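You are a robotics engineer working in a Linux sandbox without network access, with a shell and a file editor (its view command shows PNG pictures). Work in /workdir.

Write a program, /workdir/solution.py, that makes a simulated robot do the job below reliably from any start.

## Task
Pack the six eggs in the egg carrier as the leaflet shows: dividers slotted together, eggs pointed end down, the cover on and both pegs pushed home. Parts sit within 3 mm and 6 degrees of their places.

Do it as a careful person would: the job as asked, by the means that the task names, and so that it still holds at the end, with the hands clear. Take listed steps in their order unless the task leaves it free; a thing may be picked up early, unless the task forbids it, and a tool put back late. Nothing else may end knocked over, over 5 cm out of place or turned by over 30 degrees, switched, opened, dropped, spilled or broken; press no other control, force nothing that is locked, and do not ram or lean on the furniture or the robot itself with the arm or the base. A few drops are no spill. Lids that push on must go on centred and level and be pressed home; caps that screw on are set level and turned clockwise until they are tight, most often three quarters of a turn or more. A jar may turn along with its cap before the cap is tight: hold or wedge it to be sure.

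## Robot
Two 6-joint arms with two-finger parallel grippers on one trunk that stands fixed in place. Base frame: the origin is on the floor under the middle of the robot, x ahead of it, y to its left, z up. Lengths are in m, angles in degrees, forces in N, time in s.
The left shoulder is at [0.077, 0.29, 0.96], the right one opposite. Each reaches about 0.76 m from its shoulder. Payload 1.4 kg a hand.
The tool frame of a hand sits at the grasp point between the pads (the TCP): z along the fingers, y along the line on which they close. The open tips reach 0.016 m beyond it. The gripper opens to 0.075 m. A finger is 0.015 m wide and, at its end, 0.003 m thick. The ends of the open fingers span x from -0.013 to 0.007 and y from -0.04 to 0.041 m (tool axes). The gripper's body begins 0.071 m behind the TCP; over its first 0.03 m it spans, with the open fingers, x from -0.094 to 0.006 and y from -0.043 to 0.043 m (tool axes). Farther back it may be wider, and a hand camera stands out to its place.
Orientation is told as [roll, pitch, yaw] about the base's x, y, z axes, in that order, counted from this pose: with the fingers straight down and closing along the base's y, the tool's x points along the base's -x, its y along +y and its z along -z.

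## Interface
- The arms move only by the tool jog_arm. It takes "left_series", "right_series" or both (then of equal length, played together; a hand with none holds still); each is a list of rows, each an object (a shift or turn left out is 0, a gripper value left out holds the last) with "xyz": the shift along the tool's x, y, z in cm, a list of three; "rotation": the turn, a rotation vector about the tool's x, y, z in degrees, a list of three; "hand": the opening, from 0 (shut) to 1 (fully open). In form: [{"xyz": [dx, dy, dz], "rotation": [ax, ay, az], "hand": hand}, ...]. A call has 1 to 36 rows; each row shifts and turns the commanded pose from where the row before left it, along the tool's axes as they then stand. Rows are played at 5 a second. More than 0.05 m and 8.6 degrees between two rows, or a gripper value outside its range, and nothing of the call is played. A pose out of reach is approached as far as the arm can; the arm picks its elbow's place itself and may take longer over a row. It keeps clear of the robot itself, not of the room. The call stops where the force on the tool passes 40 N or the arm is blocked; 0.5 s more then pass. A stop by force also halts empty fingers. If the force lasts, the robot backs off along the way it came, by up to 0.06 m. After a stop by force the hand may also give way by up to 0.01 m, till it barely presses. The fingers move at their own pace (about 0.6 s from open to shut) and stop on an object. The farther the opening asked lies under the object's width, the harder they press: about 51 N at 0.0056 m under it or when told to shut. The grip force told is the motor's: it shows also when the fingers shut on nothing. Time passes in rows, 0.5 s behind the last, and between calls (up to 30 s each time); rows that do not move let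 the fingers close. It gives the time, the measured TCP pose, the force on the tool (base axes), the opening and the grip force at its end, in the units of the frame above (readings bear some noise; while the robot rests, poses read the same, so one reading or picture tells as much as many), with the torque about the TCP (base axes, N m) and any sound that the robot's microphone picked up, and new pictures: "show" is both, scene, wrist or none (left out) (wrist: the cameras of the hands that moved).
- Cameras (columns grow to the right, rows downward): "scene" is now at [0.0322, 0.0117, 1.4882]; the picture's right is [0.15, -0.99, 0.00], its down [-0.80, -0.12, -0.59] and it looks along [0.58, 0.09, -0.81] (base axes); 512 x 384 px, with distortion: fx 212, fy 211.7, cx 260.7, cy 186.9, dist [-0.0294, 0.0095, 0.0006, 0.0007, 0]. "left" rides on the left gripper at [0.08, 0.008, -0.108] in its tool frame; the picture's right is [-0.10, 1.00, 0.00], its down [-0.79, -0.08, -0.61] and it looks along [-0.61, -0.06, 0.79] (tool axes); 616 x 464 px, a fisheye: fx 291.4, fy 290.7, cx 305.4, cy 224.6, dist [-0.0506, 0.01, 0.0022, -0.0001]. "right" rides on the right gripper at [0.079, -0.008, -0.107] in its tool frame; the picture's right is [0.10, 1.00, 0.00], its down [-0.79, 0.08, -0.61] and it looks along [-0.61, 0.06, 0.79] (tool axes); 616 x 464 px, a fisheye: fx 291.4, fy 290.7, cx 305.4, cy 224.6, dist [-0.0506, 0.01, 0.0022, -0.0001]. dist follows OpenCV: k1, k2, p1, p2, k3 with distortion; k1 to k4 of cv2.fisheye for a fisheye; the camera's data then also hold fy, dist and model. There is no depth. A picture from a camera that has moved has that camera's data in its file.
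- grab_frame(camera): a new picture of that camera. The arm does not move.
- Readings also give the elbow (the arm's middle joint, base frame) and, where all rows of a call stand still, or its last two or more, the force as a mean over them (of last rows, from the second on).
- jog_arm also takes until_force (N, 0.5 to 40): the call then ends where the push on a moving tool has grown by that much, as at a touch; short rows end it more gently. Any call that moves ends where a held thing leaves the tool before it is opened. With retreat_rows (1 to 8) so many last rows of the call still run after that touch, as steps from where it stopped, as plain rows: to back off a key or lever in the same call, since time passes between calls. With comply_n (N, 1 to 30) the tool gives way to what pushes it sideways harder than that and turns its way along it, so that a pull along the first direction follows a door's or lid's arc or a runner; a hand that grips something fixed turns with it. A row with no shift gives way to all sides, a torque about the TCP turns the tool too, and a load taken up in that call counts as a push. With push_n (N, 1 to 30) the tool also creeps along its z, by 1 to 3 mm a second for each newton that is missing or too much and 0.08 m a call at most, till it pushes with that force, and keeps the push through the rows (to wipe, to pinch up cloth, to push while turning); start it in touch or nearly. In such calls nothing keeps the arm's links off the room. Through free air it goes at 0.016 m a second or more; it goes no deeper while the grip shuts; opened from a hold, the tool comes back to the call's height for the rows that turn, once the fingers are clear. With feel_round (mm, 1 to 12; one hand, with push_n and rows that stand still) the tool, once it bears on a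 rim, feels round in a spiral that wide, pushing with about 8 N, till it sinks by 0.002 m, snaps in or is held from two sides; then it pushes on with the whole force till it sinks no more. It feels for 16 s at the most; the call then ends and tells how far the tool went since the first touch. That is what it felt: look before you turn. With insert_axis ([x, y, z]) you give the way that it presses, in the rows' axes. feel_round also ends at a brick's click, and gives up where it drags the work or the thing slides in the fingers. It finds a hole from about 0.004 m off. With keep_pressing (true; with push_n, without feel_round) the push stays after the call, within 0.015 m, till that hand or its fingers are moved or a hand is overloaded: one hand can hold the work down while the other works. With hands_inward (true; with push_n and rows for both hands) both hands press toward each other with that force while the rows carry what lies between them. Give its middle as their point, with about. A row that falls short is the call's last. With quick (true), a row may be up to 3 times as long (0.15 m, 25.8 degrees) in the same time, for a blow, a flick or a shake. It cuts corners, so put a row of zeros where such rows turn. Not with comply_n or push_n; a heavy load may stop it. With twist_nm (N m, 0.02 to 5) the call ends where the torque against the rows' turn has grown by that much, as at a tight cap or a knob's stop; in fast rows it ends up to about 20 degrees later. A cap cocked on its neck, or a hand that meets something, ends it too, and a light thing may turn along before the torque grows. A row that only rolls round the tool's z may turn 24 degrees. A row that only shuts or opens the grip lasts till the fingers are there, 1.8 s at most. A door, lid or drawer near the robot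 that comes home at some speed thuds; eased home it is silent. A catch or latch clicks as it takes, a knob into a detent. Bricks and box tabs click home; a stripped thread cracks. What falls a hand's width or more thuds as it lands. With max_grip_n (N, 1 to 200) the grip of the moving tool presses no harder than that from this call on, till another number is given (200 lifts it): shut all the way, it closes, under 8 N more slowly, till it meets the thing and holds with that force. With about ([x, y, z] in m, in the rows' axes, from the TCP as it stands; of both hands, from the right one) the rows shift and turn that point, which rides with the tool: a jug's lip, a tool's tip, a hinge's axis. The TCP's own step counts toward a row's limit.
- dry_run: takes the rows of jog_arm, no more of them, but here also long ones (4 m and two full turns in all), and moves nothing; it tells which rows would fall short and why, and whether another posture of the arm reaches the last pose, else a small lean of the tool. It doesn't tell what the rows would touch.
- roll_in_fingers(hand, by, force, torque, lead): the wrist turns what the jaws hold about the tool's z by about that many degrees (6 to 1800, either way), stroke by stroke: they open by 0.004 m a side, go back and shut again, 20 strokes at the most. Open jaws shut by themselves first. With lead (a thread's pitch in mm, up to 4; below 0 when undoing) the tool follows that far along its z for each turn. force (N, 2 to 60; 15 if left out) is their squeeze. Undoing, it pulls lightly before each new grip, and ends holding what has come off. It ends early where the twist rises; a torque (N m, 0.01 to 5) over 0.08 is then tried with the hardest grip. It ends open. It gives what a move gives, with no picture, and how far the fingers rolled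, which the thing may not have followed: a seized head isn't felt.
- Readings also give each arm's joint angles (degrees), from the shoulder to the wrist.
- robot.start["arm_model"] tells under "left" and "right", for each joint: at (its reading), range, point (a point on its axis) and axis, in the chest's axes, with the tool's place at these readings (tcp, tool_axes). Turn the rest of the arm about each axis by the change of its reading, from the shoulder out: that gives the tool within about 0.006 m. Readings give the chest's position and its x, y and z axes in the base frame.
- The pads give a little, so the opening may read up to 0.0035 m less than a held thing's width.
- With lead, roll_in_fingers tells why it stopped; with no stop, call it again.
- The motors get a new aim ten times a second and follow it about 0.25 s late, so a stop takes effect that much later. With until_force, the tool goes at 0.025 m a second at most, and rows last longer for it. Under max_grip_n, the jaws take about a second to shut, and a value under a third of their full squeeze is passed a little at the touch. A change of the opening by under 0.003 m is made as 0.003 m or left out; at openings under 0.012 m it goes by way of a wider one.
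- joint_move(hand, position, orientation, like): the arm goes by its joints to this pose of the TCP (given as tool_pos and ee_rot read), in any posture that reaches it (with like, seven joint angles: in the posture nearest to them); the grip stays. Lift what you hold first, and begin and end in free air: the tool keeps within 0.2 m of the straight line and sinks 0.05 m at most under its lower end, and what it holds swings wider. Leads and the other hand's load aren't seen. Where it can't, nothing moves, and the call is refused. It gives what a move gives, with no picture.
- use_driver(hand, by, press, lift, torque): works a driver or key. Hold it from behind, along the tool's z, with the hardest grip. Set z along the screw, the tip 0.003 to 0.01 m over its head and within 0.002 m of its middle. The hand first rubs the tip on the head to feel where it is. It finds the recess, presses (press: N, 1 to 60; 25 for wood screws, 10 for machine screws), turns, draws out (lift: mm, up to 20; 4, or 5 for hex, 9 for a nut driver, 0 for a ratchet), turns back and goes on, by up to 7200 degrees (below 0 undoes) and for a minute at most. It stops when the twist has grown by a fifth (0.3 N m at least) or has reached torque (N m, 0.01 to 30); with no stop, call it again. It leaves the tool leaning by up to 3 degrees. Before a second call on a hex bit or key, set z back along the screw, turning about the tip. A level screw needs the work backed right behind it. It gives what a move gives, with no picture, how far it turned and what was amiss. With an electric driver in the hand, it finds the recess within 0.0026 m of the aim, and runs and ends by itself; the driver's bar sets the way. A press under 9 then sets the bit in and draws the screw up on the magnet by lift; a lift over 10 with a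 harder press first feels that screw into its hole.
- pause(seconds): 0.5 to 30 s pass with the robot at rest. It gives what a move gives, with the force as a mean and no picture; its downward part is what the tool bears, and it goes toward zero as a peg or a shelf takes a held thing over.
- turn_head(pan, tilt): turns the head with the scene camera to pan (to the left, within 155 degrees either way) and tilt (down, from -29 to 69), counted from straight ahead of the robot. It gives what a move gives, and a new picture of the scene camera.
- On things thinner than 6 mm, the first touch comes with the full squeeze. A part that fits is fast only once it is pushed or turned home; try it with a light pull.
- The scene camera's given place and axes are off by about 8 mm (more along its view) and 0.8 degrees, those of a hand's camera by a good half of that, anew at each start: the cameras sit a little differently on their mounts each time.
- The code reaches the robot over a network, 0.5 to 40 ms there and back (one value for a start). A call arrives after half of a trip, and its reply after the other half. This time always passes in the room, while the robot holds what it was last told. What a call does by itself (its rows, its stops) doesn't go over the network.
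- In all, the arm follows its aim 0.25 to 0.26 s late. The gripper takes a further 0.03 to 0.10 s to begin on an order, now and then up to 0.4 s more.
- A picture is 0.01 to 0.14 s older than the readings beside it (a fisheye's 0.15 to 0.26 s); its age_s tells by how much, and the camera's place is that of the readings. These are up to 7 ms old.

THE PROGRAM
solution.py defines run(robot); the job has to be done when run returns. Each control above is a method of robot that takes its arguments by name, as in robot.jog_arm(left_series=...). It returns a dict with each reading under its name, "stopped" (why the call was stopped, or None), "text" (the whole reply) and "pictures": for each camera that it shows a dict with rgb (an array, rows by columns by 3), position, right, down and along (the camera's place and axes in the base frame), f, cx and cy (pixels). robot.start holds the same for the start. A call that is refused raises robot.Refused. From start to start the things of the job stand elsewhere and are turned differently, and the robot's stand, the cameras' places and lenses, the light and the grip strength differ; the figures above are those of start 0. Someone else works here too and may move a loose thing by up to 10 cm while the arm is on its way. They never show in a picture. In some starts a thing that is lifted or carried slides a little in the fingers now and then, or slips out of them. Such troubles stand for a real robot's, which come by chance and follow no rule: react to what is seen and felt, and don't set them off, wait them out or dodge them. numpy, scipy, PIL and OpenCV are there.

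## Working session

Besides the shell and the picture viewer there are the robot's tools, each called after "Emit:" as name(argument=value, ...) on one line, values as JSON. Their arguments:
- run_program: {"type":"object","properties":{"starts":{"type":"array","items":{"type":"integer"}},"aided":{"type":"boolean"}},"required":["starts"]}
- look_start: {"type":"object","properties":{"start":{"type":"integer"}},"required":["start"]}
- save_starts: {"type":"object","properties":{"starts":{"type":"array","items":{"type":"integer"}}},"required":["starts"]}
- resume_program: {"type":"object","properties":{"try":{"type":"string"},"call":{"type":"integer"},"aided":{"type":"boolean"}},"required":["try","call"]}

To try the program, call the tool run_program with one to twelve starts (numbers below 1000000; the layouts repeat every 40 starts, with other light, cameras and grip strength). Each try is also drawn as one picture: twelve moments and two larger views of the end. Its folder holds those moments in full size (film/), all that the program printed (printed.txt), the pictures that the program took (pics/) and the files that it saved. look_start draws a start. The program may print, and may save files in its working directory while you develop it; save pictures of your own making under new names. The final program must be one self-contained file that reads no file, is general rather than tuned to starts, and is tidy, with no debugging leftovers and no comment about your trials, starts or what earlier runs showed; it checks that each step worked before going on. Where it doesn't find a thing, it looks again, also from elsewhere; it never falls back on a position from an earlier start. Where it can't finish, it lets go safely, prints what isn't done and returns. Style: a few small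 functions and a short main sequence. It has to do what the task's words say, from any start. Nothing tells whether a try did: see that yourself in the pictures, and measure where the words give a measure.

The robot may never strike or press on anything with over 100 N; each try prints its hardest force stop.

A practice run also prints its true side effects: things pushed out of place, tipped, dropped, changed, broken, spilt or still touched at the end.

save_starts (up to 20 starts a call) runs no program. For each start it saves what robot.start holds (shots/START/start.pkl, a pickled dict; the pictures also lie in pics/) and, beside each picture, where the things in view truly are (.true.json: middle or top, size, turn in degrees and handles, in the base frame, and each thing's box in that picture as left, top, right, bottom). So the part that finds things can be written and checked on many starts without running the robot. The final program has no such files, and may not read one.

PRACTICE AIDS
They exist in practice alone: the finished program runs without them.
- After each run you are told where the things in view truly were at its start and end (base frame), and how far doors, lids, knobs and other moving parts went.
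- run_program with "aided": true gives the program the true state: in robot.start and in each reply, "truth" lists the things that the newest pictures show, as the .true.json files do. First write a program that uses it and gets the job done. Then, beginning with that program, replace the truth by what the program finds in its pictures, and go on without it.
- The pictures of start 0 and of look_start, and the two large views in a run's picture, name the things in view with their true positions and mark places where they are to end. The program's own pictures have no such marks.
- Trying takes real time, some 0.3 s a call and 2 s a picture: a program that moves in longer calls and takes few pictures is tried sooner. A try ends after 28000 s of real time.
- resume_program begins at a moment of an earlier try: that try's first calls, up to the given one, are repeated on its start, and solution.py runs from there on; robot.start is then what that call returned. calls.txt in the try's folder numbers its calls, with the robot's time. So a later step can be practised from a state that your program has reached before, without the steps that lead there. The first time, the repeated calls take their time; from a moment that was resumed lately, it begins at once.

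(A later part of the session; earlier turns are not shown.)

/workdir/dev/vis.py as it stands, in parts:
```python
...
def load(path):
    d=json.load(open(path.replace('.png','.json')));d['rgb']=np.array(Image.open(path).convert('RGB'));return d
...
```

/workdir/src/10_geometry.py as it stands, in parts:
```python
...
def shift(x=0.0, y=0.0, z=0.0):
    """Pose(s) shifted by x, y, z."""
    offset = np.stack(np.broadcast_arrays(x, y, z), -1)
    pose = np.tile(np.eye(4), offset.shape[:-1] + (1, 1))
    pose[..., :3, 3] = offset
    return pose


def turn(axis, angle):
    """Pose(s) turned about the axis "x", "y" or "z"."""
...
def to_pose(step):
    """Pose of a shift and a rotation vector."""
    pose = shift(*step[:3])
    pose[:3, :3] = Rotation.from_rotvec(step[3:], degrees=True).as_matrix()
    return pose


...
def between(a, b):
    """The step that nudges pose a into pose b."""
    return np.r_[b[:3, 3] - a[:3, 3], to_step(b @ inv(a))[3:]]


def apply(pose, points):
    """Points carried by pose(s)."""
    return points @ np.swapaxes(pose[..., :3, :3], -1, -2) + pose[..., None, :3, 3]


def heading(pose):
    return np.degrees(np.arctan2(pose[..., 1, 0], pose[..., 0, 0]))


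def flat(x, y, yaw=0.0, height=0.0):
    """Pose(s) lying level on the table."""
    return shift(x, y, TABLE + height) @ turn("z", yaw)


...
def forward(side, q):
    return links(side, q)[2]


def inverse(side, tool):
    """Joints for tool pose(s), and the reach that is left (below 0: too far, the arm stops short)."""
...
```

View /workdir/pics/m.png

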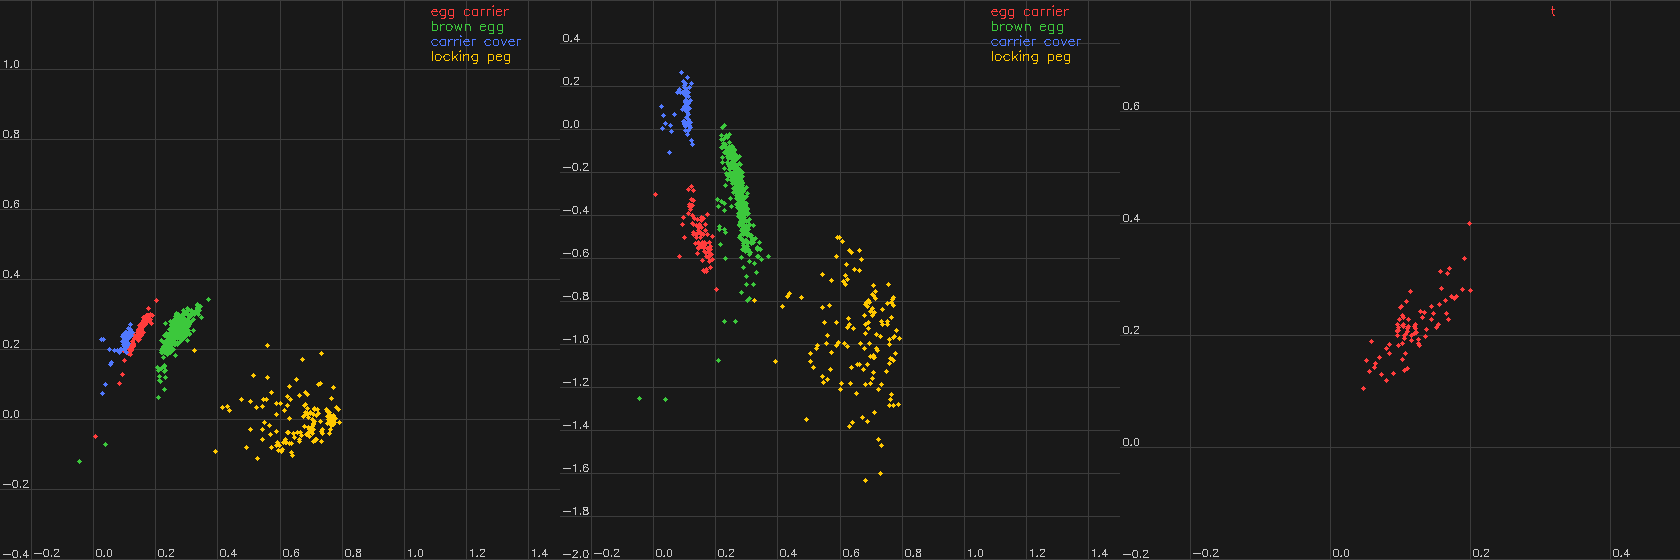

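```bash
cd /workdir; cat > src/20_shapes.py <<'E'


# ---------------------------------------------------------------- shapes

# Mean and spread of (log red/green, log green/blue, log green), relative to the table top.
COLOURS = {
    "wood": ((0.14, 0.26, -0.3), (0.065, 0.11, 0.9)),
    "egg": ((0.29, 0.27, -0.4), (0.07, 0.10, 0.7)),
    "red": ((0.75, 0.0, -1.0), (0.25, 0.20, 1.0)),
    "brown": ((0.27, 0.04, -1.0), (0.12, 0.11, 0.6)),
    "dark": ((0.05, -0.04, -1.1), (0.30, 0.14, 0.55)),
}


def along(line, spacing):
    """Evenly spaced points on a polyline, and its direction at each."""
    points, directions = [], []
    for a, b in zip(np.array(line[:-1], float), np.array(line[1:], float)):
        count = max(1, round(norm(b - a) / spacing))
        points.append(a + (np.arange(count)[:, None] + 0.5) / count * (b - a))
        directions.append(np.tile((b - a) / norm(b - a), (count, 1)))
    return np.concatenate(points), np.concatenate(directions)


def mirrored(items, signs=((1, 1), (1, -1), (-1, 1), (-1, -1))):
    """Polylines or boxes (pairs of corners) together with their mirror images in x and y."""
    return [np.array(item, float) * (sx, sy, 1) for item in items for sx, sy in signs]


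def circle(x, y, z, radius):
    return [(x + radius * np.cos(a), y + radius * np.sin(a), z) for a in np.linspace(0, 2 * np.pi, 21)]


def block(x, y, bottom, top):
    """The edges of one quarter of a centred box."""
    return [[(0, y, z), (x, y, z), (x, 0, z)] for z in (bottom, top)] + [[(x, y, bottom), (x, y, top)]]


class Shape:
    """A part's edges, and boxes that fill it. The origin is the middle of its underside."""

    rounding = 0.0

    def __init__(self, colour, lines, boxes, spacing=4.0, symmetry=180):
        self.colour, self.lines, self.symmetry = colour, lines, symmetry
        self.points, self.directions = map(np.concatenate, zip(*(along(line, spacing) for line in lines)))
        self.boxes = np.unique(np.sort(np.array(boxes, float), axis=1), axis=0)
        self.middle = (self.points.min(0) + self.points.max(0)) / 2
        self.radius = norm(self.points[:, :2], axis=1).max()

    def edges(self, eye):
        return self.points, self.directions


class EggShape:
    """An egg standing on its pointed end; its only edge is its outline."""

    colour, symmetry, rounding, radius, middle = "egg", 0, 21.5, 21.5, np.array([0.0, 0.0, 29.0])
    boxes = np.array([[(0.0, 0.0, 23.0), (0.0, 0.0, 34.5)]])

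    def __init__(self):
        polar, around = np.arccos(np.linspace(-0.999, 0.999, 3000)), np.arange(3000) * np.pi * (3 - 5 ** 0.5)
        self.points = self.surface(polar, around)
        normals = np.cross(self.surface(polar, around + 1e-4) - self.points,
                           self.surface(polar + 1e-4, around) - self.points)
        self.normals = normals / norm(normals, axis=1, keepdims=True)

    @staticmethod
    def surface(polar, around):
        radius = 21.45 * np.sin(polar) ** 0.87 * (1 - 0.08 * np.cos(polar))
        return np.stack([radius * np.cos(around), radius * np.sin(around), 28 * (1 - np.cos(polar))], -1)

    def edges(self, eye):
        rays = (self.points - eye) / norm(self.points - eye, axis=1, keepdims=True)
        grazing = np.abs((rays * self.normals).sum(1)) < 0.03
        return self.points[grazing], np.cross(self.normals[grazing], rays[grazing])


def divider_shape(half):
    return Shape("dark", mirrored(block(half, 1.5, 0, 23.5)), [((-half, -1.5, 0), (half, 1.5, 23.5))], 3.0)


def rack_shape(slots):
    """The rack with the dividers that still stand in the given slots."""
    lines, boxes = mirrored(block(45, 70, 0, 8)), [((-45, -70, 0), (45, 70, 8))]
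    for index, (shape, place) in enumerate(RACK_SLOTS):
        y = place[1, 3]
        lines += [[(-45, y + side, 17), (45, y + side, 17)] for side in (-5.5, 5.5)]
        boxes += [((-45, y - 5.5, 0), (45, y + 5.5, 17))]
        if index in slots:
            lines += [apply(place, line) for line in shape.lines]
            boxes += list(apply(place, shape.boxes))
    return Shape("dark", lines, boxes, symmetry=360)


CUPS = [(x, y) for x in (-62, 0, 62) for y in (-31, 31)]
CARRIER = Shape(
    "wood",
    mirrored([[(0, 70, 44), (103, 70, 44), (103, 14, 44)], [(0, 70, 0), (103, 70, 0), (103, 0, 0)],
              [(103, 70, 0), (103, 70, 44)], [(0, 62, 44), (24, 62, 44)], [(38, 62, 44), (93, 62, 44), (93, 14, 44)],
              [(0, 62, 20), (24, 62, 20)], [(38, 62, 20), (93, 62, 20), (93, 8, 20)]]
             + [[(x, 14, 44), (x, 14, 96), (x, 9, 102), (x, 0, 102)] for x in (93, 103)]
             + [[(x, 0, 77.3), (x, 7, 77.3), (x, 7, 88.4), (x, 0, 88.4)] for x in (93, 103)])
    + [circle(x, y, 20, 17) for x, y in CUPS],
    mirrored([((-103, -70, 0), (103, 70, 20)), ((-103, 62, 0), (103, 70, 44)), ((93, -70, 0), (103, 70, 44)),
              ((93, -14, 0), (103, 14, 77.3)), ((93, 7, 0), (103, 14, 96)), ((93, -9, 88.4), (103, 9, 102))]))
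COVER = Shape(
    "wood",
    mirrored(block(126, 70, 27, 34) + block(45, 8, 34, 56)
             + [[(91.5, 0, 34), (91.5, 15.5, 34), (104.5, 15.5, 34), (104.5, 0, 34)],
                [(0, 70, 0), (103, 70, 0), (103, 70, 27)]]),
    mirrored([((-126, -70, 27), (126, 70, 34)), ((-45, -8, 34), (45, 8, 56)), ((-103, 62, 0), (103, 70, 27))]))
PEG = Shape(
    "red",
    mirrored([[(-24.6, 0, z), (-24.6, 6.6, z), (-7.4, 6.6, z), (-7.4, 0, z)] for z in (0.4, 19.6)]
             + [[(x, 6.6, 0), (x, 6.6, 20)] for x in (-24.6, -7.4)]
             + [[(-7, 6, z), (18, 6, z), (25, 3.5, z), (25, 0, z)] for z in (0, 7)], ((1, 1), (1, -1))),
    [((-24.6, -6.6, 0.4), (-7.4, 6.6, 19.6)), ((-7, -6, 0), (18, 6, 7)), ((18, -3.5, 0), (25, 3.5, 7))], 2.0, 360)
TRAY = Shape("brown", mirrored(block(112, 75, 0, 18)), [((-112, -75, 0), (112, 75, 18))])
EGG, LONG, SHORT = EggShape(), divider_shape(92), divider_shape(61)
RACK_SLOTS = [(LONG, shift(0, -50, 8)), (SHORT, shift(0, 0, 8)), (SHORT, shift(0, 50, 8))]

# A finger's outer front edge and inner rear edge in the tool frame, with y counted from its pad.
FINGER_FRONT = [(6, 3.1, 14.5), (6, 5.4, 2), (6, 7.6, -11), (6, 14.7, -28), (6, 21.4, -44)]
FINGER_REAR = [(-7.1, 0.3, 14.5), (-15.4, 0.2, 5), (-24.6, 0.6, -5), (-33.6, 1.3, -15), (-42.7, 1.9, -25)]
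FINGER = np.concatenate([along(line, 5)[0] for line in (
    FINGER_FRONT + [(6, 25, -65), (-50, 22, -68)], FINGER_REAR + [(-80, 3, -68)],
    [(6, 0, -65), (6, 0, 15.6)], [(8, 1.5, 15.6), (-8.5, 1.5, 15.6)])])


def finger(points, width, sign):
    return (np.asarray(points, float) + (0, width / 2, 0)) * (1, sign, 1)


class Thing:
    """A part on the table, or in a hand."""

    def __init__(self, name, shape, pose):
        self.name, self.shape, self.pose = name, shape, pose

    @property
    def middle(self):
        return apply(self.pose, self.shape.middle[None])[0]

    def distance(self, points):
        """How far each point is from the part."""
        local = apply(inv(self.pose), points)[..., None, :]
        outside = np.maximum(self.shape.boxes[:, 0] - local, local - self.shape.boxes[:, 1])
        return (norm(np.maximum(outside, 0), axis=-1) + np.minimum(outside.max(-1), 0)).min(-1) - self.shape.rounding

    def hides(self, points, eye):
        """Which points cannot be seen from the eye for this part."""
        local, eye = apply(inv(self.pose), points)[:, None], apply(inv(self.pose), eye[None])
        grow = 0.95 * self.shape.rounding - 0.2
        near = (self.shape.boxes[:, 0] - grow - local) / (eye - local + 1e-9)
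        far = (self.shape.boxes[:, 1] + grow - local) / (eye - local + 1e-9)
        enter, leave = np.minimum(near, far).max(2), np.maximum(near, far).min(2)
        return ((enter < leave) & (leave > 0) & (enter < 1)).any(1)
E
cat > src/30_vision.py <<'E'


# ---------------------------------------------------------------- vision

class View:
    """A picture of a hand's camera, with the arm's readings at that moment."""

    def __init__(self, arm, picture, other=None):
        self.arm, self.joints, self.width = arm, arm.joints, arm.width
        self.rgb = cv2.GaussianBlur(picture["rgb"].astype(np.float32), (0, 0), 0.7)
        self.focal, self.centre = np.array([picture["f"], picture["fy"]]), np.array([picture["cx"], picture["cy"]])
        self.lens, self.other = picture["dist"], other and (other, other.joints, other.width)
        self.refresh()

    def refresh(self):
        """Takes up the arm's present calibration, and masks the grippers out."""
        self.pose, self.maps = self.arm.tool_at(self.joints) @ self.arm.mount, {}
        free = np.zeros(self.rgb.shape[:2], np.uint8)
        cv2.circle(free, tuple(self.centre.astype(int).tolist()), 292, 1, -1)
        free[345:] = 0
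        for arm, joints, width in filter(None, [(self.arm, self.joints, self.width), self.other]):
            parts = [finger(FINGER, width, sign) for sign in (1, -1)] + ([] if arm is self.arm else HOUSINGS)
            for part in parts:
                points = apply(arm.tool_at(joints), part)
                if apply(inv(self.pose), points)[:, 2].min() > 5:
                    cv2.fillConvexPoly(free, cv2.convexHull(self.project(points).round().astype(np.int32)), 0)
        self.free = cv2.erode(free, np.ones((7, 7), np.uint8), borderValue=0)

    @property
    def eye(self):
        return self.pose[:3, 3]

    def project(self, points):
        local = (points - self.eye) @ self.pose[:3, :3]
        off = np.hypot(local[..., 0], local[..., 1]) + 1e-9
        angle = np.minimum(np.arctan2(off, local[..., 2]), 1.6)
        bent = angle * np.polyval([*self.lens[::-1], 1.0], angle ** 2)
        return self.centre + self.focal * local[..., :2] * (bent / off)[..., None]

    @staticmethod
    def at(image, pixels):
        """Nearest pixel values; the image may be a stack whose layer is the third coordinate."""
        u = np.clip(pixels[..., 0] + 0.5, 0, image.shape[-1] - 1).astype(int)
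        v = np.clip(pixels[..., 1] + 0.5, 0, image.shape[-2] - 1).astype(int)
        return image[v, u] if image.ndim == 2 else image[pixels[..., 2].astype(int), v, u]

    def colour(self, name):
        """How well each pixel matches a colour, from 0 to 1."""
        if name not in self.maps:
            mean, spread = COLOURS[name]
            off = (tint(cv2.blur(self.rgb, (2, 2))) - tint(self.arm.white) - mean) / spread
            self.maps[name] = np.exp(-0.5 * (off ** 2).sum(2) ** 2 / 4).astype(np.float32) * self.free
        return self.maps[name]

    def nearness(self):
        """For each of twelve directions, how near each pixel is to an edge that runs that way."""
        if "edges" not in self.maps:
            gx, gy = (cv2.Sobel(self.rgb / self.arm.white, cv2.CV_32F, i, 1 - i) / 8 for i in (1, 0))
            xx, xy, yy = (gx * gx).sum(2), (gx * gy).sum(2), (gy * gy).sum(2)
            angle, size = np.arctan2(2 * xy, xx - yy) / 2, np.sqrt((xx + yy + np.hypot(xx - yy, 2 * xy)) / 2)
            parts = [(2000 * size * f(angle)).astype(np.int16) for f in (np.cos, np.sin)]
            edges = (cv2.Canny(*parts, 45, 80, L2gradient=True) > 0) & (self.free > 0)
            layers = [~(edges & (np.abs(np.sin(angle - k * np.pi / 12)) < 0.3)) for k in range(12)]
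            distance = np.array([cv2.distanceTransform(m.astype(np.uint8), cv2.DIST_L2, 3) for m in layers])
            self.maps["edges"] = 1 / (1 + np.minimum(distance, 50) ** 2 / 5)
        return self.maps["edges"]

    def normals(self, points, directions):
        run = self.project(points + 0.1 * directions) - self.project(points)
        return run[:, ::-1] * (-1, 1) / (norm(run, axis=1, keepdims=True) + 1e-9)

    def find_edges(self, pixels, normals, window, dark_to_light=False):
        """The distance along each normal to the likeliest edge within the window; nan where there is none."""
        steps = np.arange(-window - 1, window + 1.01, 0.5)
        grid = pixels[:, None] + steps[:, None] * normals[:, None]
        sideways = (normals[:, ::-1] * (-1, 1))[:, None]
        profile = sum(cv2.remap(self.rgb, (grid + k * sideways).astype(np.float32), None, cv2.INTER_LINEAR)
                      for k in (-1.2, 0, 1.2)) / (3 * self.arm.white)
        rise = profile[:, 2:] - profile[:, :-2]
        slope = rise.mean(2) if dark_to_light else norm(rise, axis=2)
        strength = slope / (profile[:, 2:] + profile[:, :-2]).mean(2) if dark_to_light else np.minimum(slope, 0.2)
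        peak = (slope[:, 1:-1] >= slope[:, 2:]) & (slope[:, 1:-1] > slope[:, :-2])
        merit = peak * strength[:, 1:-1] * np.exp(-(steps[2:-2] / window) ** 2 * (0.5 if dark_to_light else 1))
        rows, best = np.arange(len(pixels)), merit.argmax(1) + 1
        before, top, after = slope[rows, best - 1], slope[rows, best], slope[rows, best + 1]
        offset = steps[best + 1] + 0.25 * (before - after) / np.minimum(before - 2 * top + after, -1e-6)
        return np.where((merit.max(1) > 0) & (strength[rows, best] > 0.035), offset, np.nan)

    def outline(self, thing, others=(), masked=True):
        """The points on a thing's edges that this view can see, and the edges' directions."""
        points, directions = thing.shape.edges(apply(inv(thing.pose), self.eye[None])[0])
        points, directions = apply(thing.pose, points), directions @ thing.pose[:3, :3].T
        seen = self.at(self.free, self.project(points)) > 0 if masked else np.ones(len(points), bool)
        for body in ([] if thing.shape is EGG else [thing]) + [o for o in others if o is not thing]:
            seen[seen] = ~body.hides(points[seen], self.eye)
        return points[seen], directions[seen]

    def agreement(self, thing, others=()):
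        """How much of a thing's outline and colour this view shows where it should be, from 0 to 1."""
        points, directions = self.outline(thing, others)
        if len(points) < 15:
            return 0.0
        hits = np.abs(self.find_edges(self.project(points), self.normals(points, directions), 2)) < 1.1
        inside = self.project(0.7 * points + 0.3 * thing.middle)
        colour = self.at(self.colour(thing.shape.colour), inside).sum() / (self.at(self.free, inside).sum() + 3)
        return hits.sum() / (len(points) + 5) * min(1.0, 0.3 + 1.4 * colour)


def tint(rgb):
    red, green, blue = np.moveaxis(np.log(rgb + 8), -1, 0)
    return np.stack([red - green, green - blue, green], -1)


def fit(views, freedom, others=()):
    """Moves things and views till the things' edges match the pictures.

    freedom maps each of them that may move to a frame, and to how far it may shift and turn in that frame.
    """
    bodies = list(freedom)
    starts = [body.pose for body in bodies]
    stiffness = np.concatenate([freedom[body][1] for body in bodies]) ** -2.0
    moves = np.zeros(6 * len(bodies))
    for window in (5, 4, 3, 3, 2, 2):
        slopes, offsets = [np.zeros((0, len(moves)))], [np.zeros(0)]
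        for view, thing in product(views, [body for body in bodies if isinstance(body, Thing)]):
            points, directions = view.outline(thing, others)
            if len(points) == 0:
                continue
            pixels, normals = view.project(points), view.normals(points, directions)
            offset = view.find_edges(pixels, normals, window)
            pull = np.stack([((view.project(points + 0.1 * e) - pixels) * normals).sum(1) * 10 for e in np.eye(3)], 1)
            slope = np.zeros((len(points), len(bodies), 6))
            for body, sign in ((thing, 1), (view, -1)):
                if body in freedom:
                    frame = freedom[body][0]
                    lever, force = apply(inv(frame), points), sign * pull @ frame[:3, :3]
                    slope[:, bodies.index(body)] = np.c_[force, np.radians(np.cross(lever, force))]
            slopes.append(slope.reshape(len(points), -1)[np.isfinite(offset)])
            offsets.append(offset[np.isfinite(offset)])
        slope, offset, step = np.concatenate(slopes), np.concatenate(offsets), np.zeros(len(moves))
        for scale in (window, window / 2, window / 4, window / 4):
            weighted = slope.T * 0.7 / (1 + ((offset - slope @ step) / scale) ** 2)
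            step = np.linalg.solve(weighted @ slope + np.diag(stiffness), weighted @ offset - stiffness * moves)
        moves += step
        for body, start, move in zip(bodies, starts, moves.reshape(-1, 6)):
            frame = freedom[body][0]
            body.pose = frame @ to_pose(move) @ inv(frame) @ start


def search(view, thing, frame, reach, angle, others=()):
    """The likeliest poses of a thing that is shifted by up to reach and turned by up to angle in the frame's plane."""
    step = max(2.2 * norm(thing.middle - view.eye) / view.focal[0], reach / 14)
    grid = np.mgrid[-reach:reach + step / 2:step, -reach:reach + step / 2:step].reshape(2, -1).T
    grid = grid[norm(grid, axis=1) <= reach + step] @ frame[:3, :2].T
    count = int(np.radians(angle) * thing.shape.radius / step / 1.3 + 0.5)
    found = []
    for turned in np.linspace(-angle, angle, 2 * count + 1) if count else [0.0]:
        trial = Thing(thing.name, thing.shape, frame @ turn("z", turned) @ inv(frame) @ thing.pose)
        points, directions = view.outline(trial, [o for o in others if o is not thing], masked=False)
        if len(points) < 8:
            continue
        some = np.linspace(0, len(points) - 1, min(len(points), 130)).astype(int)
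        points, normals = points[some], view.normals(points[some], directions[some])
        layer = np.round(np.arctan2(normals[:, 1], normals[:, 0]) * 12 / np.pi) % 12
        pixels = view.project(points + grid[:, None])
        free = view.at(view.free, pixels)
        near = view.at(view.nearness(), np.dstack([pixels, np.broadcast_to(layer, free.shape)])) * free
        colour = view.at(view.colour(thing.shape.colour), view.project(
            0.7 * points[::4] + 0.3 * trial.middle + grid[:, None]))
        score = (near.sum(1) + 2 * colour.sum(1)) / (free.sum(1) + 0.25 * len(points))
        found.append((score.max(), shift(*grid[score.argmax()]) @ trial.pose))
    scores = np.array([0] + [score for score, _ in found] + [0])
    peaks = [found[i] for i in np.flatnonzero((scores[1:-1] >= scores[:-2]) & (scores[1:-1] > scores[2:]))]
    return [pose for _, pose in sorted(peaks, key=lambda peak: -peak[0])[:3]]


def locate(view, thing, reach, angle, others=(), slack=(1.5, 0.4), frame=None):
    """Sets a thing's pose to where the view shows it, and returns how well that agrees.

    It is sought in the frame's plane (its own, if none is given), which it may leave by the slack (mm, degrees).
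    """
    start = thing.pose
    best = (0.0, start)
    angle = min(angle, thing.shape.symmetry / 2)
    for pose in search(view, thing, start if frame is None else frame, reach, angle, others):
        thing.pose = pose
        spread = np.array([4, 4, slack[0], slack[1], slack[1], 4 if angle else slack[1]])
        fit([view], {thing: (pose if frame is None else frame, spread)}, others)
        best = max(best, (view.agreement(thing, others), thing.pose), key=lambda option: option[0])
    thing.pose = best[1]
    return best[0]


def spots(views, shape, size):
    """Places on the table that have a shape's colour over about that size, the best first."""
    x, y = np.mgrid[140:800:3.0, -620:700:3.0]
    places = np.stack([x, y, np.full_like(x, TABLE + shape.middle[2])], -1)
    total, weight = 0, 1e-3
    for view in views:
        pixels, nearness = view.project(places), (300 / norm(places - view.eye, axis=-1)) ** 2
        total = total + view.at(view.colour(shape.colour), pixels) * nearness
        weight = weight + view.at(view.free, pixels) * nearness
    score = cv2.GaussianBlur(total / weight, (0, 0), size / 12)
    peaks = (score == cv2.dilate(score, np.ones((int(size / 4) * 2 + 1,) * 2))) & (score > 0.2)
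    return places[peaks][np.argsort(-score[peaks])][:, :2]


# ---------------------------------------------------------------- calibration

def measure_table_colour(views):
    """The colour of the table top: the commonest among the lighter half of what lies on it."""
    x, y = np.mgrid[300:560:5.0, -400:500:5.0]
    samples = []
    for view in views:
        pixels = view.project(np.stack([x, y, np.full_like(x, TABLE)], -1))
        u, v = pixels[view.at(view.free, pixels) > 0].round().astype(int).T
        samples.append(view.rgb[v, u])
    samples = np.concatenate(samples)
    samples = samples[samples[:, 2] > np.percentile(samples[:, 2], 45)]
    return np.median(samples, 0).astype(np.float32)


def fit_mount(arm, views):
    """Finds how the camera sits on the hand from the fingers' outlines."""
    nominal, spread, move = arm.mount, np.array([4.4, 2.5, 4.7, 0.4, 0.4, 0.4]), np.zeros(6)

    def project(view, move, points):
        view.pose = shift(*move[:3]) @ nominal @ to_pose(np.r_[0, 0, 0, move[3:]])
        return view.project(points)

    for window in (24, 20, 14, 10, 7, 5, 4, 3, 2, 2):
        matches = []
        for view, sign in product(views, (1, -1)):
            tip = [(6.2, 0.8, 15.6), (6.2, 2.2, 15.6)]
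            lines = [(FINGER_FRONT, (0, sign, 0)), (tip, (0, 0, 1)), (FINGER_REAR, (0, -sign, 0))]
            for line, outward in lines[:3 if view.width > 35 else 2]:
                points, directions = along(finger(line, view.width, sign), 0.4 if line is tip else 2)
                pixels, normals = project(view, move, points), view.normals(points, directions)
                normals *= np.sign(((view.project(points + 0.1 * np.array(outward)) - pixels) * normals).sum(1))[:, None]
                offset = view.find_edges(pixels, normals, window, dark_to_light=True)
                good = np.isfinite(offset)
                matches.append((view, points[good], (pixels + offset[:, None] * normals)[good], normals[good]))

        def misfit(move):
            errors = np.concatenate([((project(v, move, p) - seen) * n).sum(1) for v, p, seen, n in matches])
            return np.r_[np.sign(errors) * np.sqrt(np.log1p((4 * errors / window) ** 2)) / 2, move / spread]

        move = least_squares(misfit, move, max_nfev=8).x
    arm.mount = shift(*move[:3]) @ nominal @ to_pose(np.r_[0, 0, 0, move[3:]])


def fit_offsets(arms, sightings):
    """Finds the joints' offsets from views of the carrier, given with its pose as each camera saw it.

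    Returns the carrier's pose and each view's misfit.
    """
    def misfits(x):
        errors = []
        for view, seen in sightings:
            offsets = x[3:].reshape(-1, 6)[arms.index(view.arm)]
            tool = flat(*x[:3]) @ inv(seen) @ inv(view.arm.mount)
            errors.append(between(forward(view.arm.side, view.joints + offsets), tool) / (1, 1, 1, 0.25, 0.25, 0.25))
        return np.array(errors)

    first = sightings[0][0].pose @ sightings[0][1]
    x = np.r_[first[:2, 3], heading(first), np.concatenate([arm.offsets for arm in arms])]
    x = least_squares(lambda x: np.r_[misfits(x).ravel(), x[3:] / 3], x, loss="soft_l1", f_scale=1.5).x
    for arm, offsets in zip(arms, x[3:].reshape(-1, 6)):
        arm.offsets = offsets
    return flat(*x[:3]), norm(misfits(x), axis=1)
E
cat > src/40_arm.py <<'E'


# ---------------------------------------------------------------- arms

def corners(low, high, counts):
    return np.array(list(product(*(np.linspace(a, b, n) for a, b, n in zip(low, high, counts)))))


# The gripper's body, the wrist behind it and the camera, in the tool frame.
HOUSINGS = [corners((-94, -43, -101), (6, 43, -71), (5, 5, 2)), corners((-80, -36, -230), (-8, 36, -110), (2, 2, 4)),
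            corners((45, -26, -140), (104, 26, -92), (3, 3, 3))]
LIMITS = np.array([(-140, -85, 18, -86, -80, -114), (140, 115, 172, 86, 80, 114)], float)


class Arm:
    """One arm. Its motors' readings plus the offsets give the true tool pose."""

    def __init__(self, robot, side):
        self.robot, self.side, self.sign = robot, side, 1 if side == "left" else -1
        self.offsets, self.white, self.lag = np.zeros(6), None, np.zeros(6)
        self.held, self.grip = None, None
        g = self.sign
        self.mount = shift(80, 7.9 * g, -107.4)
        self.mount[:3, :3] = Rotation.from_matrix(
            [[-0.0976 * g, -0.7871, -0.6091], [0.9952, -0.0772 * g, -0.0598 * g], [0, -0.612, 0.7908]]).as_matrix()
        self.read(robot.start)
        self.command = forward(side, self.joints)

    def read(self, reply):
        pose = shift(*np.array(reply[self.side + "_tool_pos"]) * 1000)
        pose[:3, :3] = Rotation.from_euler("xyz", reply[self.side + "_ee_rot"], degrees=True).as_matrix()
        self.joints = inverse(self.side, pose @ DOWN)[0]
        self.width = reply[self.side + "_width"] * 1000
        self.force = np.array(reply[self.side + "_force"])
        if self.held:
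            self.held.pose = self.tool @ self.grip

    def tool_at(self, joints):
        return forward(self.side, joints + self.offsets)

    @property
    def tool(self):
        return self.tool_at(self.joints)
E
cat > dev/lib.py <<'E'
import glob,pickle,time,json,sys,os
from PIL import Image
exec(''.join(open(f).read() for f in sorted(glob.glob('/workdir/src/*.py'))),globals())
np.set_printoptions(precision=2,suppress=True,linewidth=200)
class Fake:
    def __init__(s,start):s.start=start
def draw(view,things,others=(),sc=1.5,crop=(0,0,616,350),text=''):
    im=cv2.resize(view.rgb,None,fx=sc,fy=sc,interpolation=cv2.INTER_CUBIC)
    im=255*np.clip(im/(view.arm.white.mean()*1.45 if view.arm.white is not None else 255),0,1)**.8
    im*=cv2.resize(view.free,(im.shape[1],im.shape[0]),interpolation=0)[...,None]*.25+.75;im=im.astype(np.uint8);allp=[]
    for t in things:
        P,D=view.outline(t,others)
        if len(P)==0:continue
        uv=view.project(P);o=view.find_edges(uv,view.normals(P,D),2);allp.append(uv)
        for (u,v),e in zip(uv,o):cv2.circle(im,(int((u+.5)*sc*4-2),int((v+.5)*sc*4-2)),4,(0,255,0) if abs(e)<1.1 else (0,120,255),-1,cv2.LINE_AA,2)
    if crop is None:
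        c=allp[0].mean(0);crop=(c[0]-75,c[1]-55,c[0]+75,c[1]+55)
    im=np.ascontiguousarray(im[max(0,int(crop[1]*sc)):int(crop[3]*sc),max(0,int(crop[0]*sc)):int(crop[2]*sc)][::-1,::-1])
    cv2.putText(im,text,(3,14),0,.45,(255,255,0));return im
def sheet(ims,cols,out='/workdir/pics/m.png'):
    h=max(i.shape[0] for i in ims);w=max(i.shape[1] for i in ims)
    W=np.zeros((h*((len(ims)+cols-1)//cols),w*cols,3),np.uint8)
    for i,m in enumerate(ims): W[(i//cols)*h:(i//cols)*h+m.shape[0],(i%cols)*w:(i%cols)*w+m.shape[1]]=m
    Image.fromarray(W).save(out)
E
cat > dev/t2.py <<'E'
from lib import *
st,LOG=pickle.load(open('/workdir/runs/006_start27/log.pkl','rb'))
arms=[Arm(Fake(st),s) for s in('left','right')];sight=[];ims=[]
for a in arms:
    V=[];H=[]
    for tag,s,p,R,d in LOG:
        if s==a.side and tag in('view','hand'):
            a.read(d);(V if tag=='view' else H).append(View(a,d['pictures'][s]))
    a.white=measure_table_colour(V+H);t=time.time();m0=a.mount
    for sub in(V[:4],H[1:],H[1:4]+V[:2]):
        a.mount=m0;fit_mount(a,sub);print(a.side,a.white,between(m0,a.mount),time.time()-t)
    for v in V:
        v.refresh();c=Thing('c',CARRIER,flat(309,25,-11));t=time.time()
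        sp=spots([v],CARRIER,120);d=norm(sp-[309,25],axis=1);c.pose=flat(*sp[d.argmin()],30)
        s1=locate(v,c,40,90,slack=(10,3));s2=locate(v,c,4,2,slack=(5,2))
        if abs(heading(c.pose))>90:c.pose=c.pose@turn('z',180)
        print(len(sp),d.min().round(),round(s1,2),round(s2,2),between(flat(309,25,-11),c.pose),round(time.time()-t,1));sight.append((v,inv(v.pose)@c.pose))
        ims.append(draw(v,[c],sc=.75,text='%.2f'%s2))
for sub in(sight,sight[:5]+sight[14:19],sight[5:10]+sight[19:24]):
    C,mis=fit_offsets(arms,sub);print(C[:2,3],heading(C),mis,[a.offsets for a in arms])
    print(np.array([between(C,v.arm.tool_at(v.joints)@v.arm.mount@s) for v,s in sight]).std(0))
sheet(ims[::2],4)
E
cd dev; python3 t2.py
```

```text
left [166.99 150.69 126.13] [ 3.69 -0.18 -3.15  0.38  0.28 -0.09] 0.48854541778564453
left [166.99 150.69 126.13] [ 3.77 -0.17 -3.22  0.35  0.29 -0.07] 0.9618346691131592
left [166.99 150.69 126.13] [ 3.76 -0.18 -3.15  0.37  0.27 -0.09] 1.4951729774475098
3 20.0 0.95 0.95 [ 1.59 -4.6  -0.98 -0.32 -0.51 -0.21] 1.2
3 22.0 0.88 0.88 [ 2.52 -5.98  1.05 -0.36 -0.56  0.02] 1.2
4 9.0 0.9 0.9 [ 2.26 -3.79 -0.01 -0.16 -0.41  0.05] 1.3
2 26.0 0.85 0.85 [ 0.4  -3.76  0.94  0.36 -0.17 -0.42] 1.3
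5 29.0 0.96 0.96 [ 2.12 -4.56  0.   -0.24 -0.53  0.  ] 1.3
5 13.0 0.95 0.95 [ 0.56 -4.09  0.62 -0.02 -0.32 -0.37] 1.3
5 23.0 0.94 0.94 [ 0.98 -2.58 -1.12 -0.1  -0.53 -0.14] 1.3
3 16.0 0.93 0.93 [ 2.91 -3.37 -0.95 -0.39 -0.65  0.05] 1.3
3 36.0 0.96 0.96 [ 0.41 -7.64  2.64 -0.53 -0.56 -0.18] 1.3
3 13.0 0.9 0.89 [ 1.14 -3.3   0.25 -0.19 -0.42 -0.02] 1.4
3 19.0 0.88 0.88 [ 1.79 -5.26  0.57 -0.36 -0.74 -0.14] 1.4
2 29.0 0.82 0.82 [ 1.55 -7.26  0.27 -0.87 -1.02 -0.08] 1.3
4 32.0 0.9 0.9 [ 0.99 -6.54  2.33 -0.35 -0.67 -0.23] 1.3
2 18.0 0.92 0.92 [ 2.74 -5.42  1.08 -0.53 -0.54  0.04] 1.3
right [147.38 131.37 110.27] [-0.49  1.17 -1.21 -0.68 -0.16  0.28] 0.5942699909210205
right [147.38 131.37 110.27] [-0.3   1.53 -1.52 -0.59 -0.21  0.39] 1.090768575668335
right [147.38 131.37 110.27] [-0.32  1.55 -1.35 -0.6  -0.22  0.4 ] 1.7293493747711182
4 16.0 0.89 0.89 [-13.26   7.6   -0.64   2.9    2.97  -4.94] 1.4
4 28.0 0.9 0.9 [-11.55   5.65   1.43   2.49   3.71  -4.64] 1.3
7 40.0 0.92 0.92 [-16.21  10.03  -2.43   3.2    3.44  -4.33] 1.3
5 14.0 0.88 0.88 [-12.25   7.17  -1.42   2.78   2.79  -5.28] 1.3
4 14.0 0.88 0.88 [-9.39  9.98  1.37  3.54  3.33 -4.65] 1.2
5 43.0 0.85 0.86 [-12.8    8.67   1.9    3.05   4.37  -3.9 ] 1.3
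4 7.0 0.88 0.87 [-13.79   9.67   0.61   2.72   2.75  -5.03] 1.3
4 17.0 0.87 0.87 [-9.65  8.45  4.62  2.68  3.87 -4.68] 1.2
6 28.0 0.9 0.9 [-14.49   7.92   1.97   2.5    4.12  -4.04] 1.3
6 22.0 0.92 0.92 [-8.28 10.1   0.16  3.69  3.1  -4.37] 1.3
5 27.0 0.89 0.89 [-18.52   4.6   -1.92   2.35   3.61  -4.53] 1.3
5 58.0 0.93 0.93 [-18.11   0.71  -6.14   2.63   3.55  -4.55] 1.3
4 24.0 0.93 0.93 [-11.29   4.28  -2.46   2.85   3.07  -5.06] 1.3
5 42.0 0.51 0.57 [-21.35   5.15  10.75   0.96   3.96  -4.07] 1.3
[306.12  21.5 ] -10.997811980223677 [ 2.04  1.23  1.37  3.38  0.87  1.88  1.44  2.2   1.91  1.72  1.    3.44  1.79  1.86  2.27  1.35  1.28  2.5   2.7   2.62  2.49  2.29  2.46  1.47  1.79  2.53  2.09 17.35] [array([-0.16, -0.02,  0.02,  0.54, -0.23,  0.29]), array([ 1.49, -0.28,  0.32,  0.06, -3.84,  3.85])]
[1.84 1.22 1.47 0.51 0.23 0.26]
[306.64  17.79] -11.379201753592987 [1.58 1.42 1.19 3.01 0.93 2.12 1.33 1.48 1.49 1.89] [array([-0.58,  0.44, -0.58,  0.54, -0.1 ,  0.34]), array([ 1.25, -0.69,  0.83,  0.05, -3.94,  3.7 ])]
[1.97 1.35 1.41 0.51 0.26 0.26]
[306.38  23.23] -10.509240713447399 [1.62 0.72 2.27 2.08 1.23 2.19 2.88 1.8  1.51 1.11] [array([ 0.02, -0.22,  0.33,  0.36, -0.23,  0.61]), array([ 1.61, -0.2 ,  0.08,  0.06, -3.9 ,  4.2 ])]
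[1.78 1.24 1.6  0.52 0.24 0.27]
```

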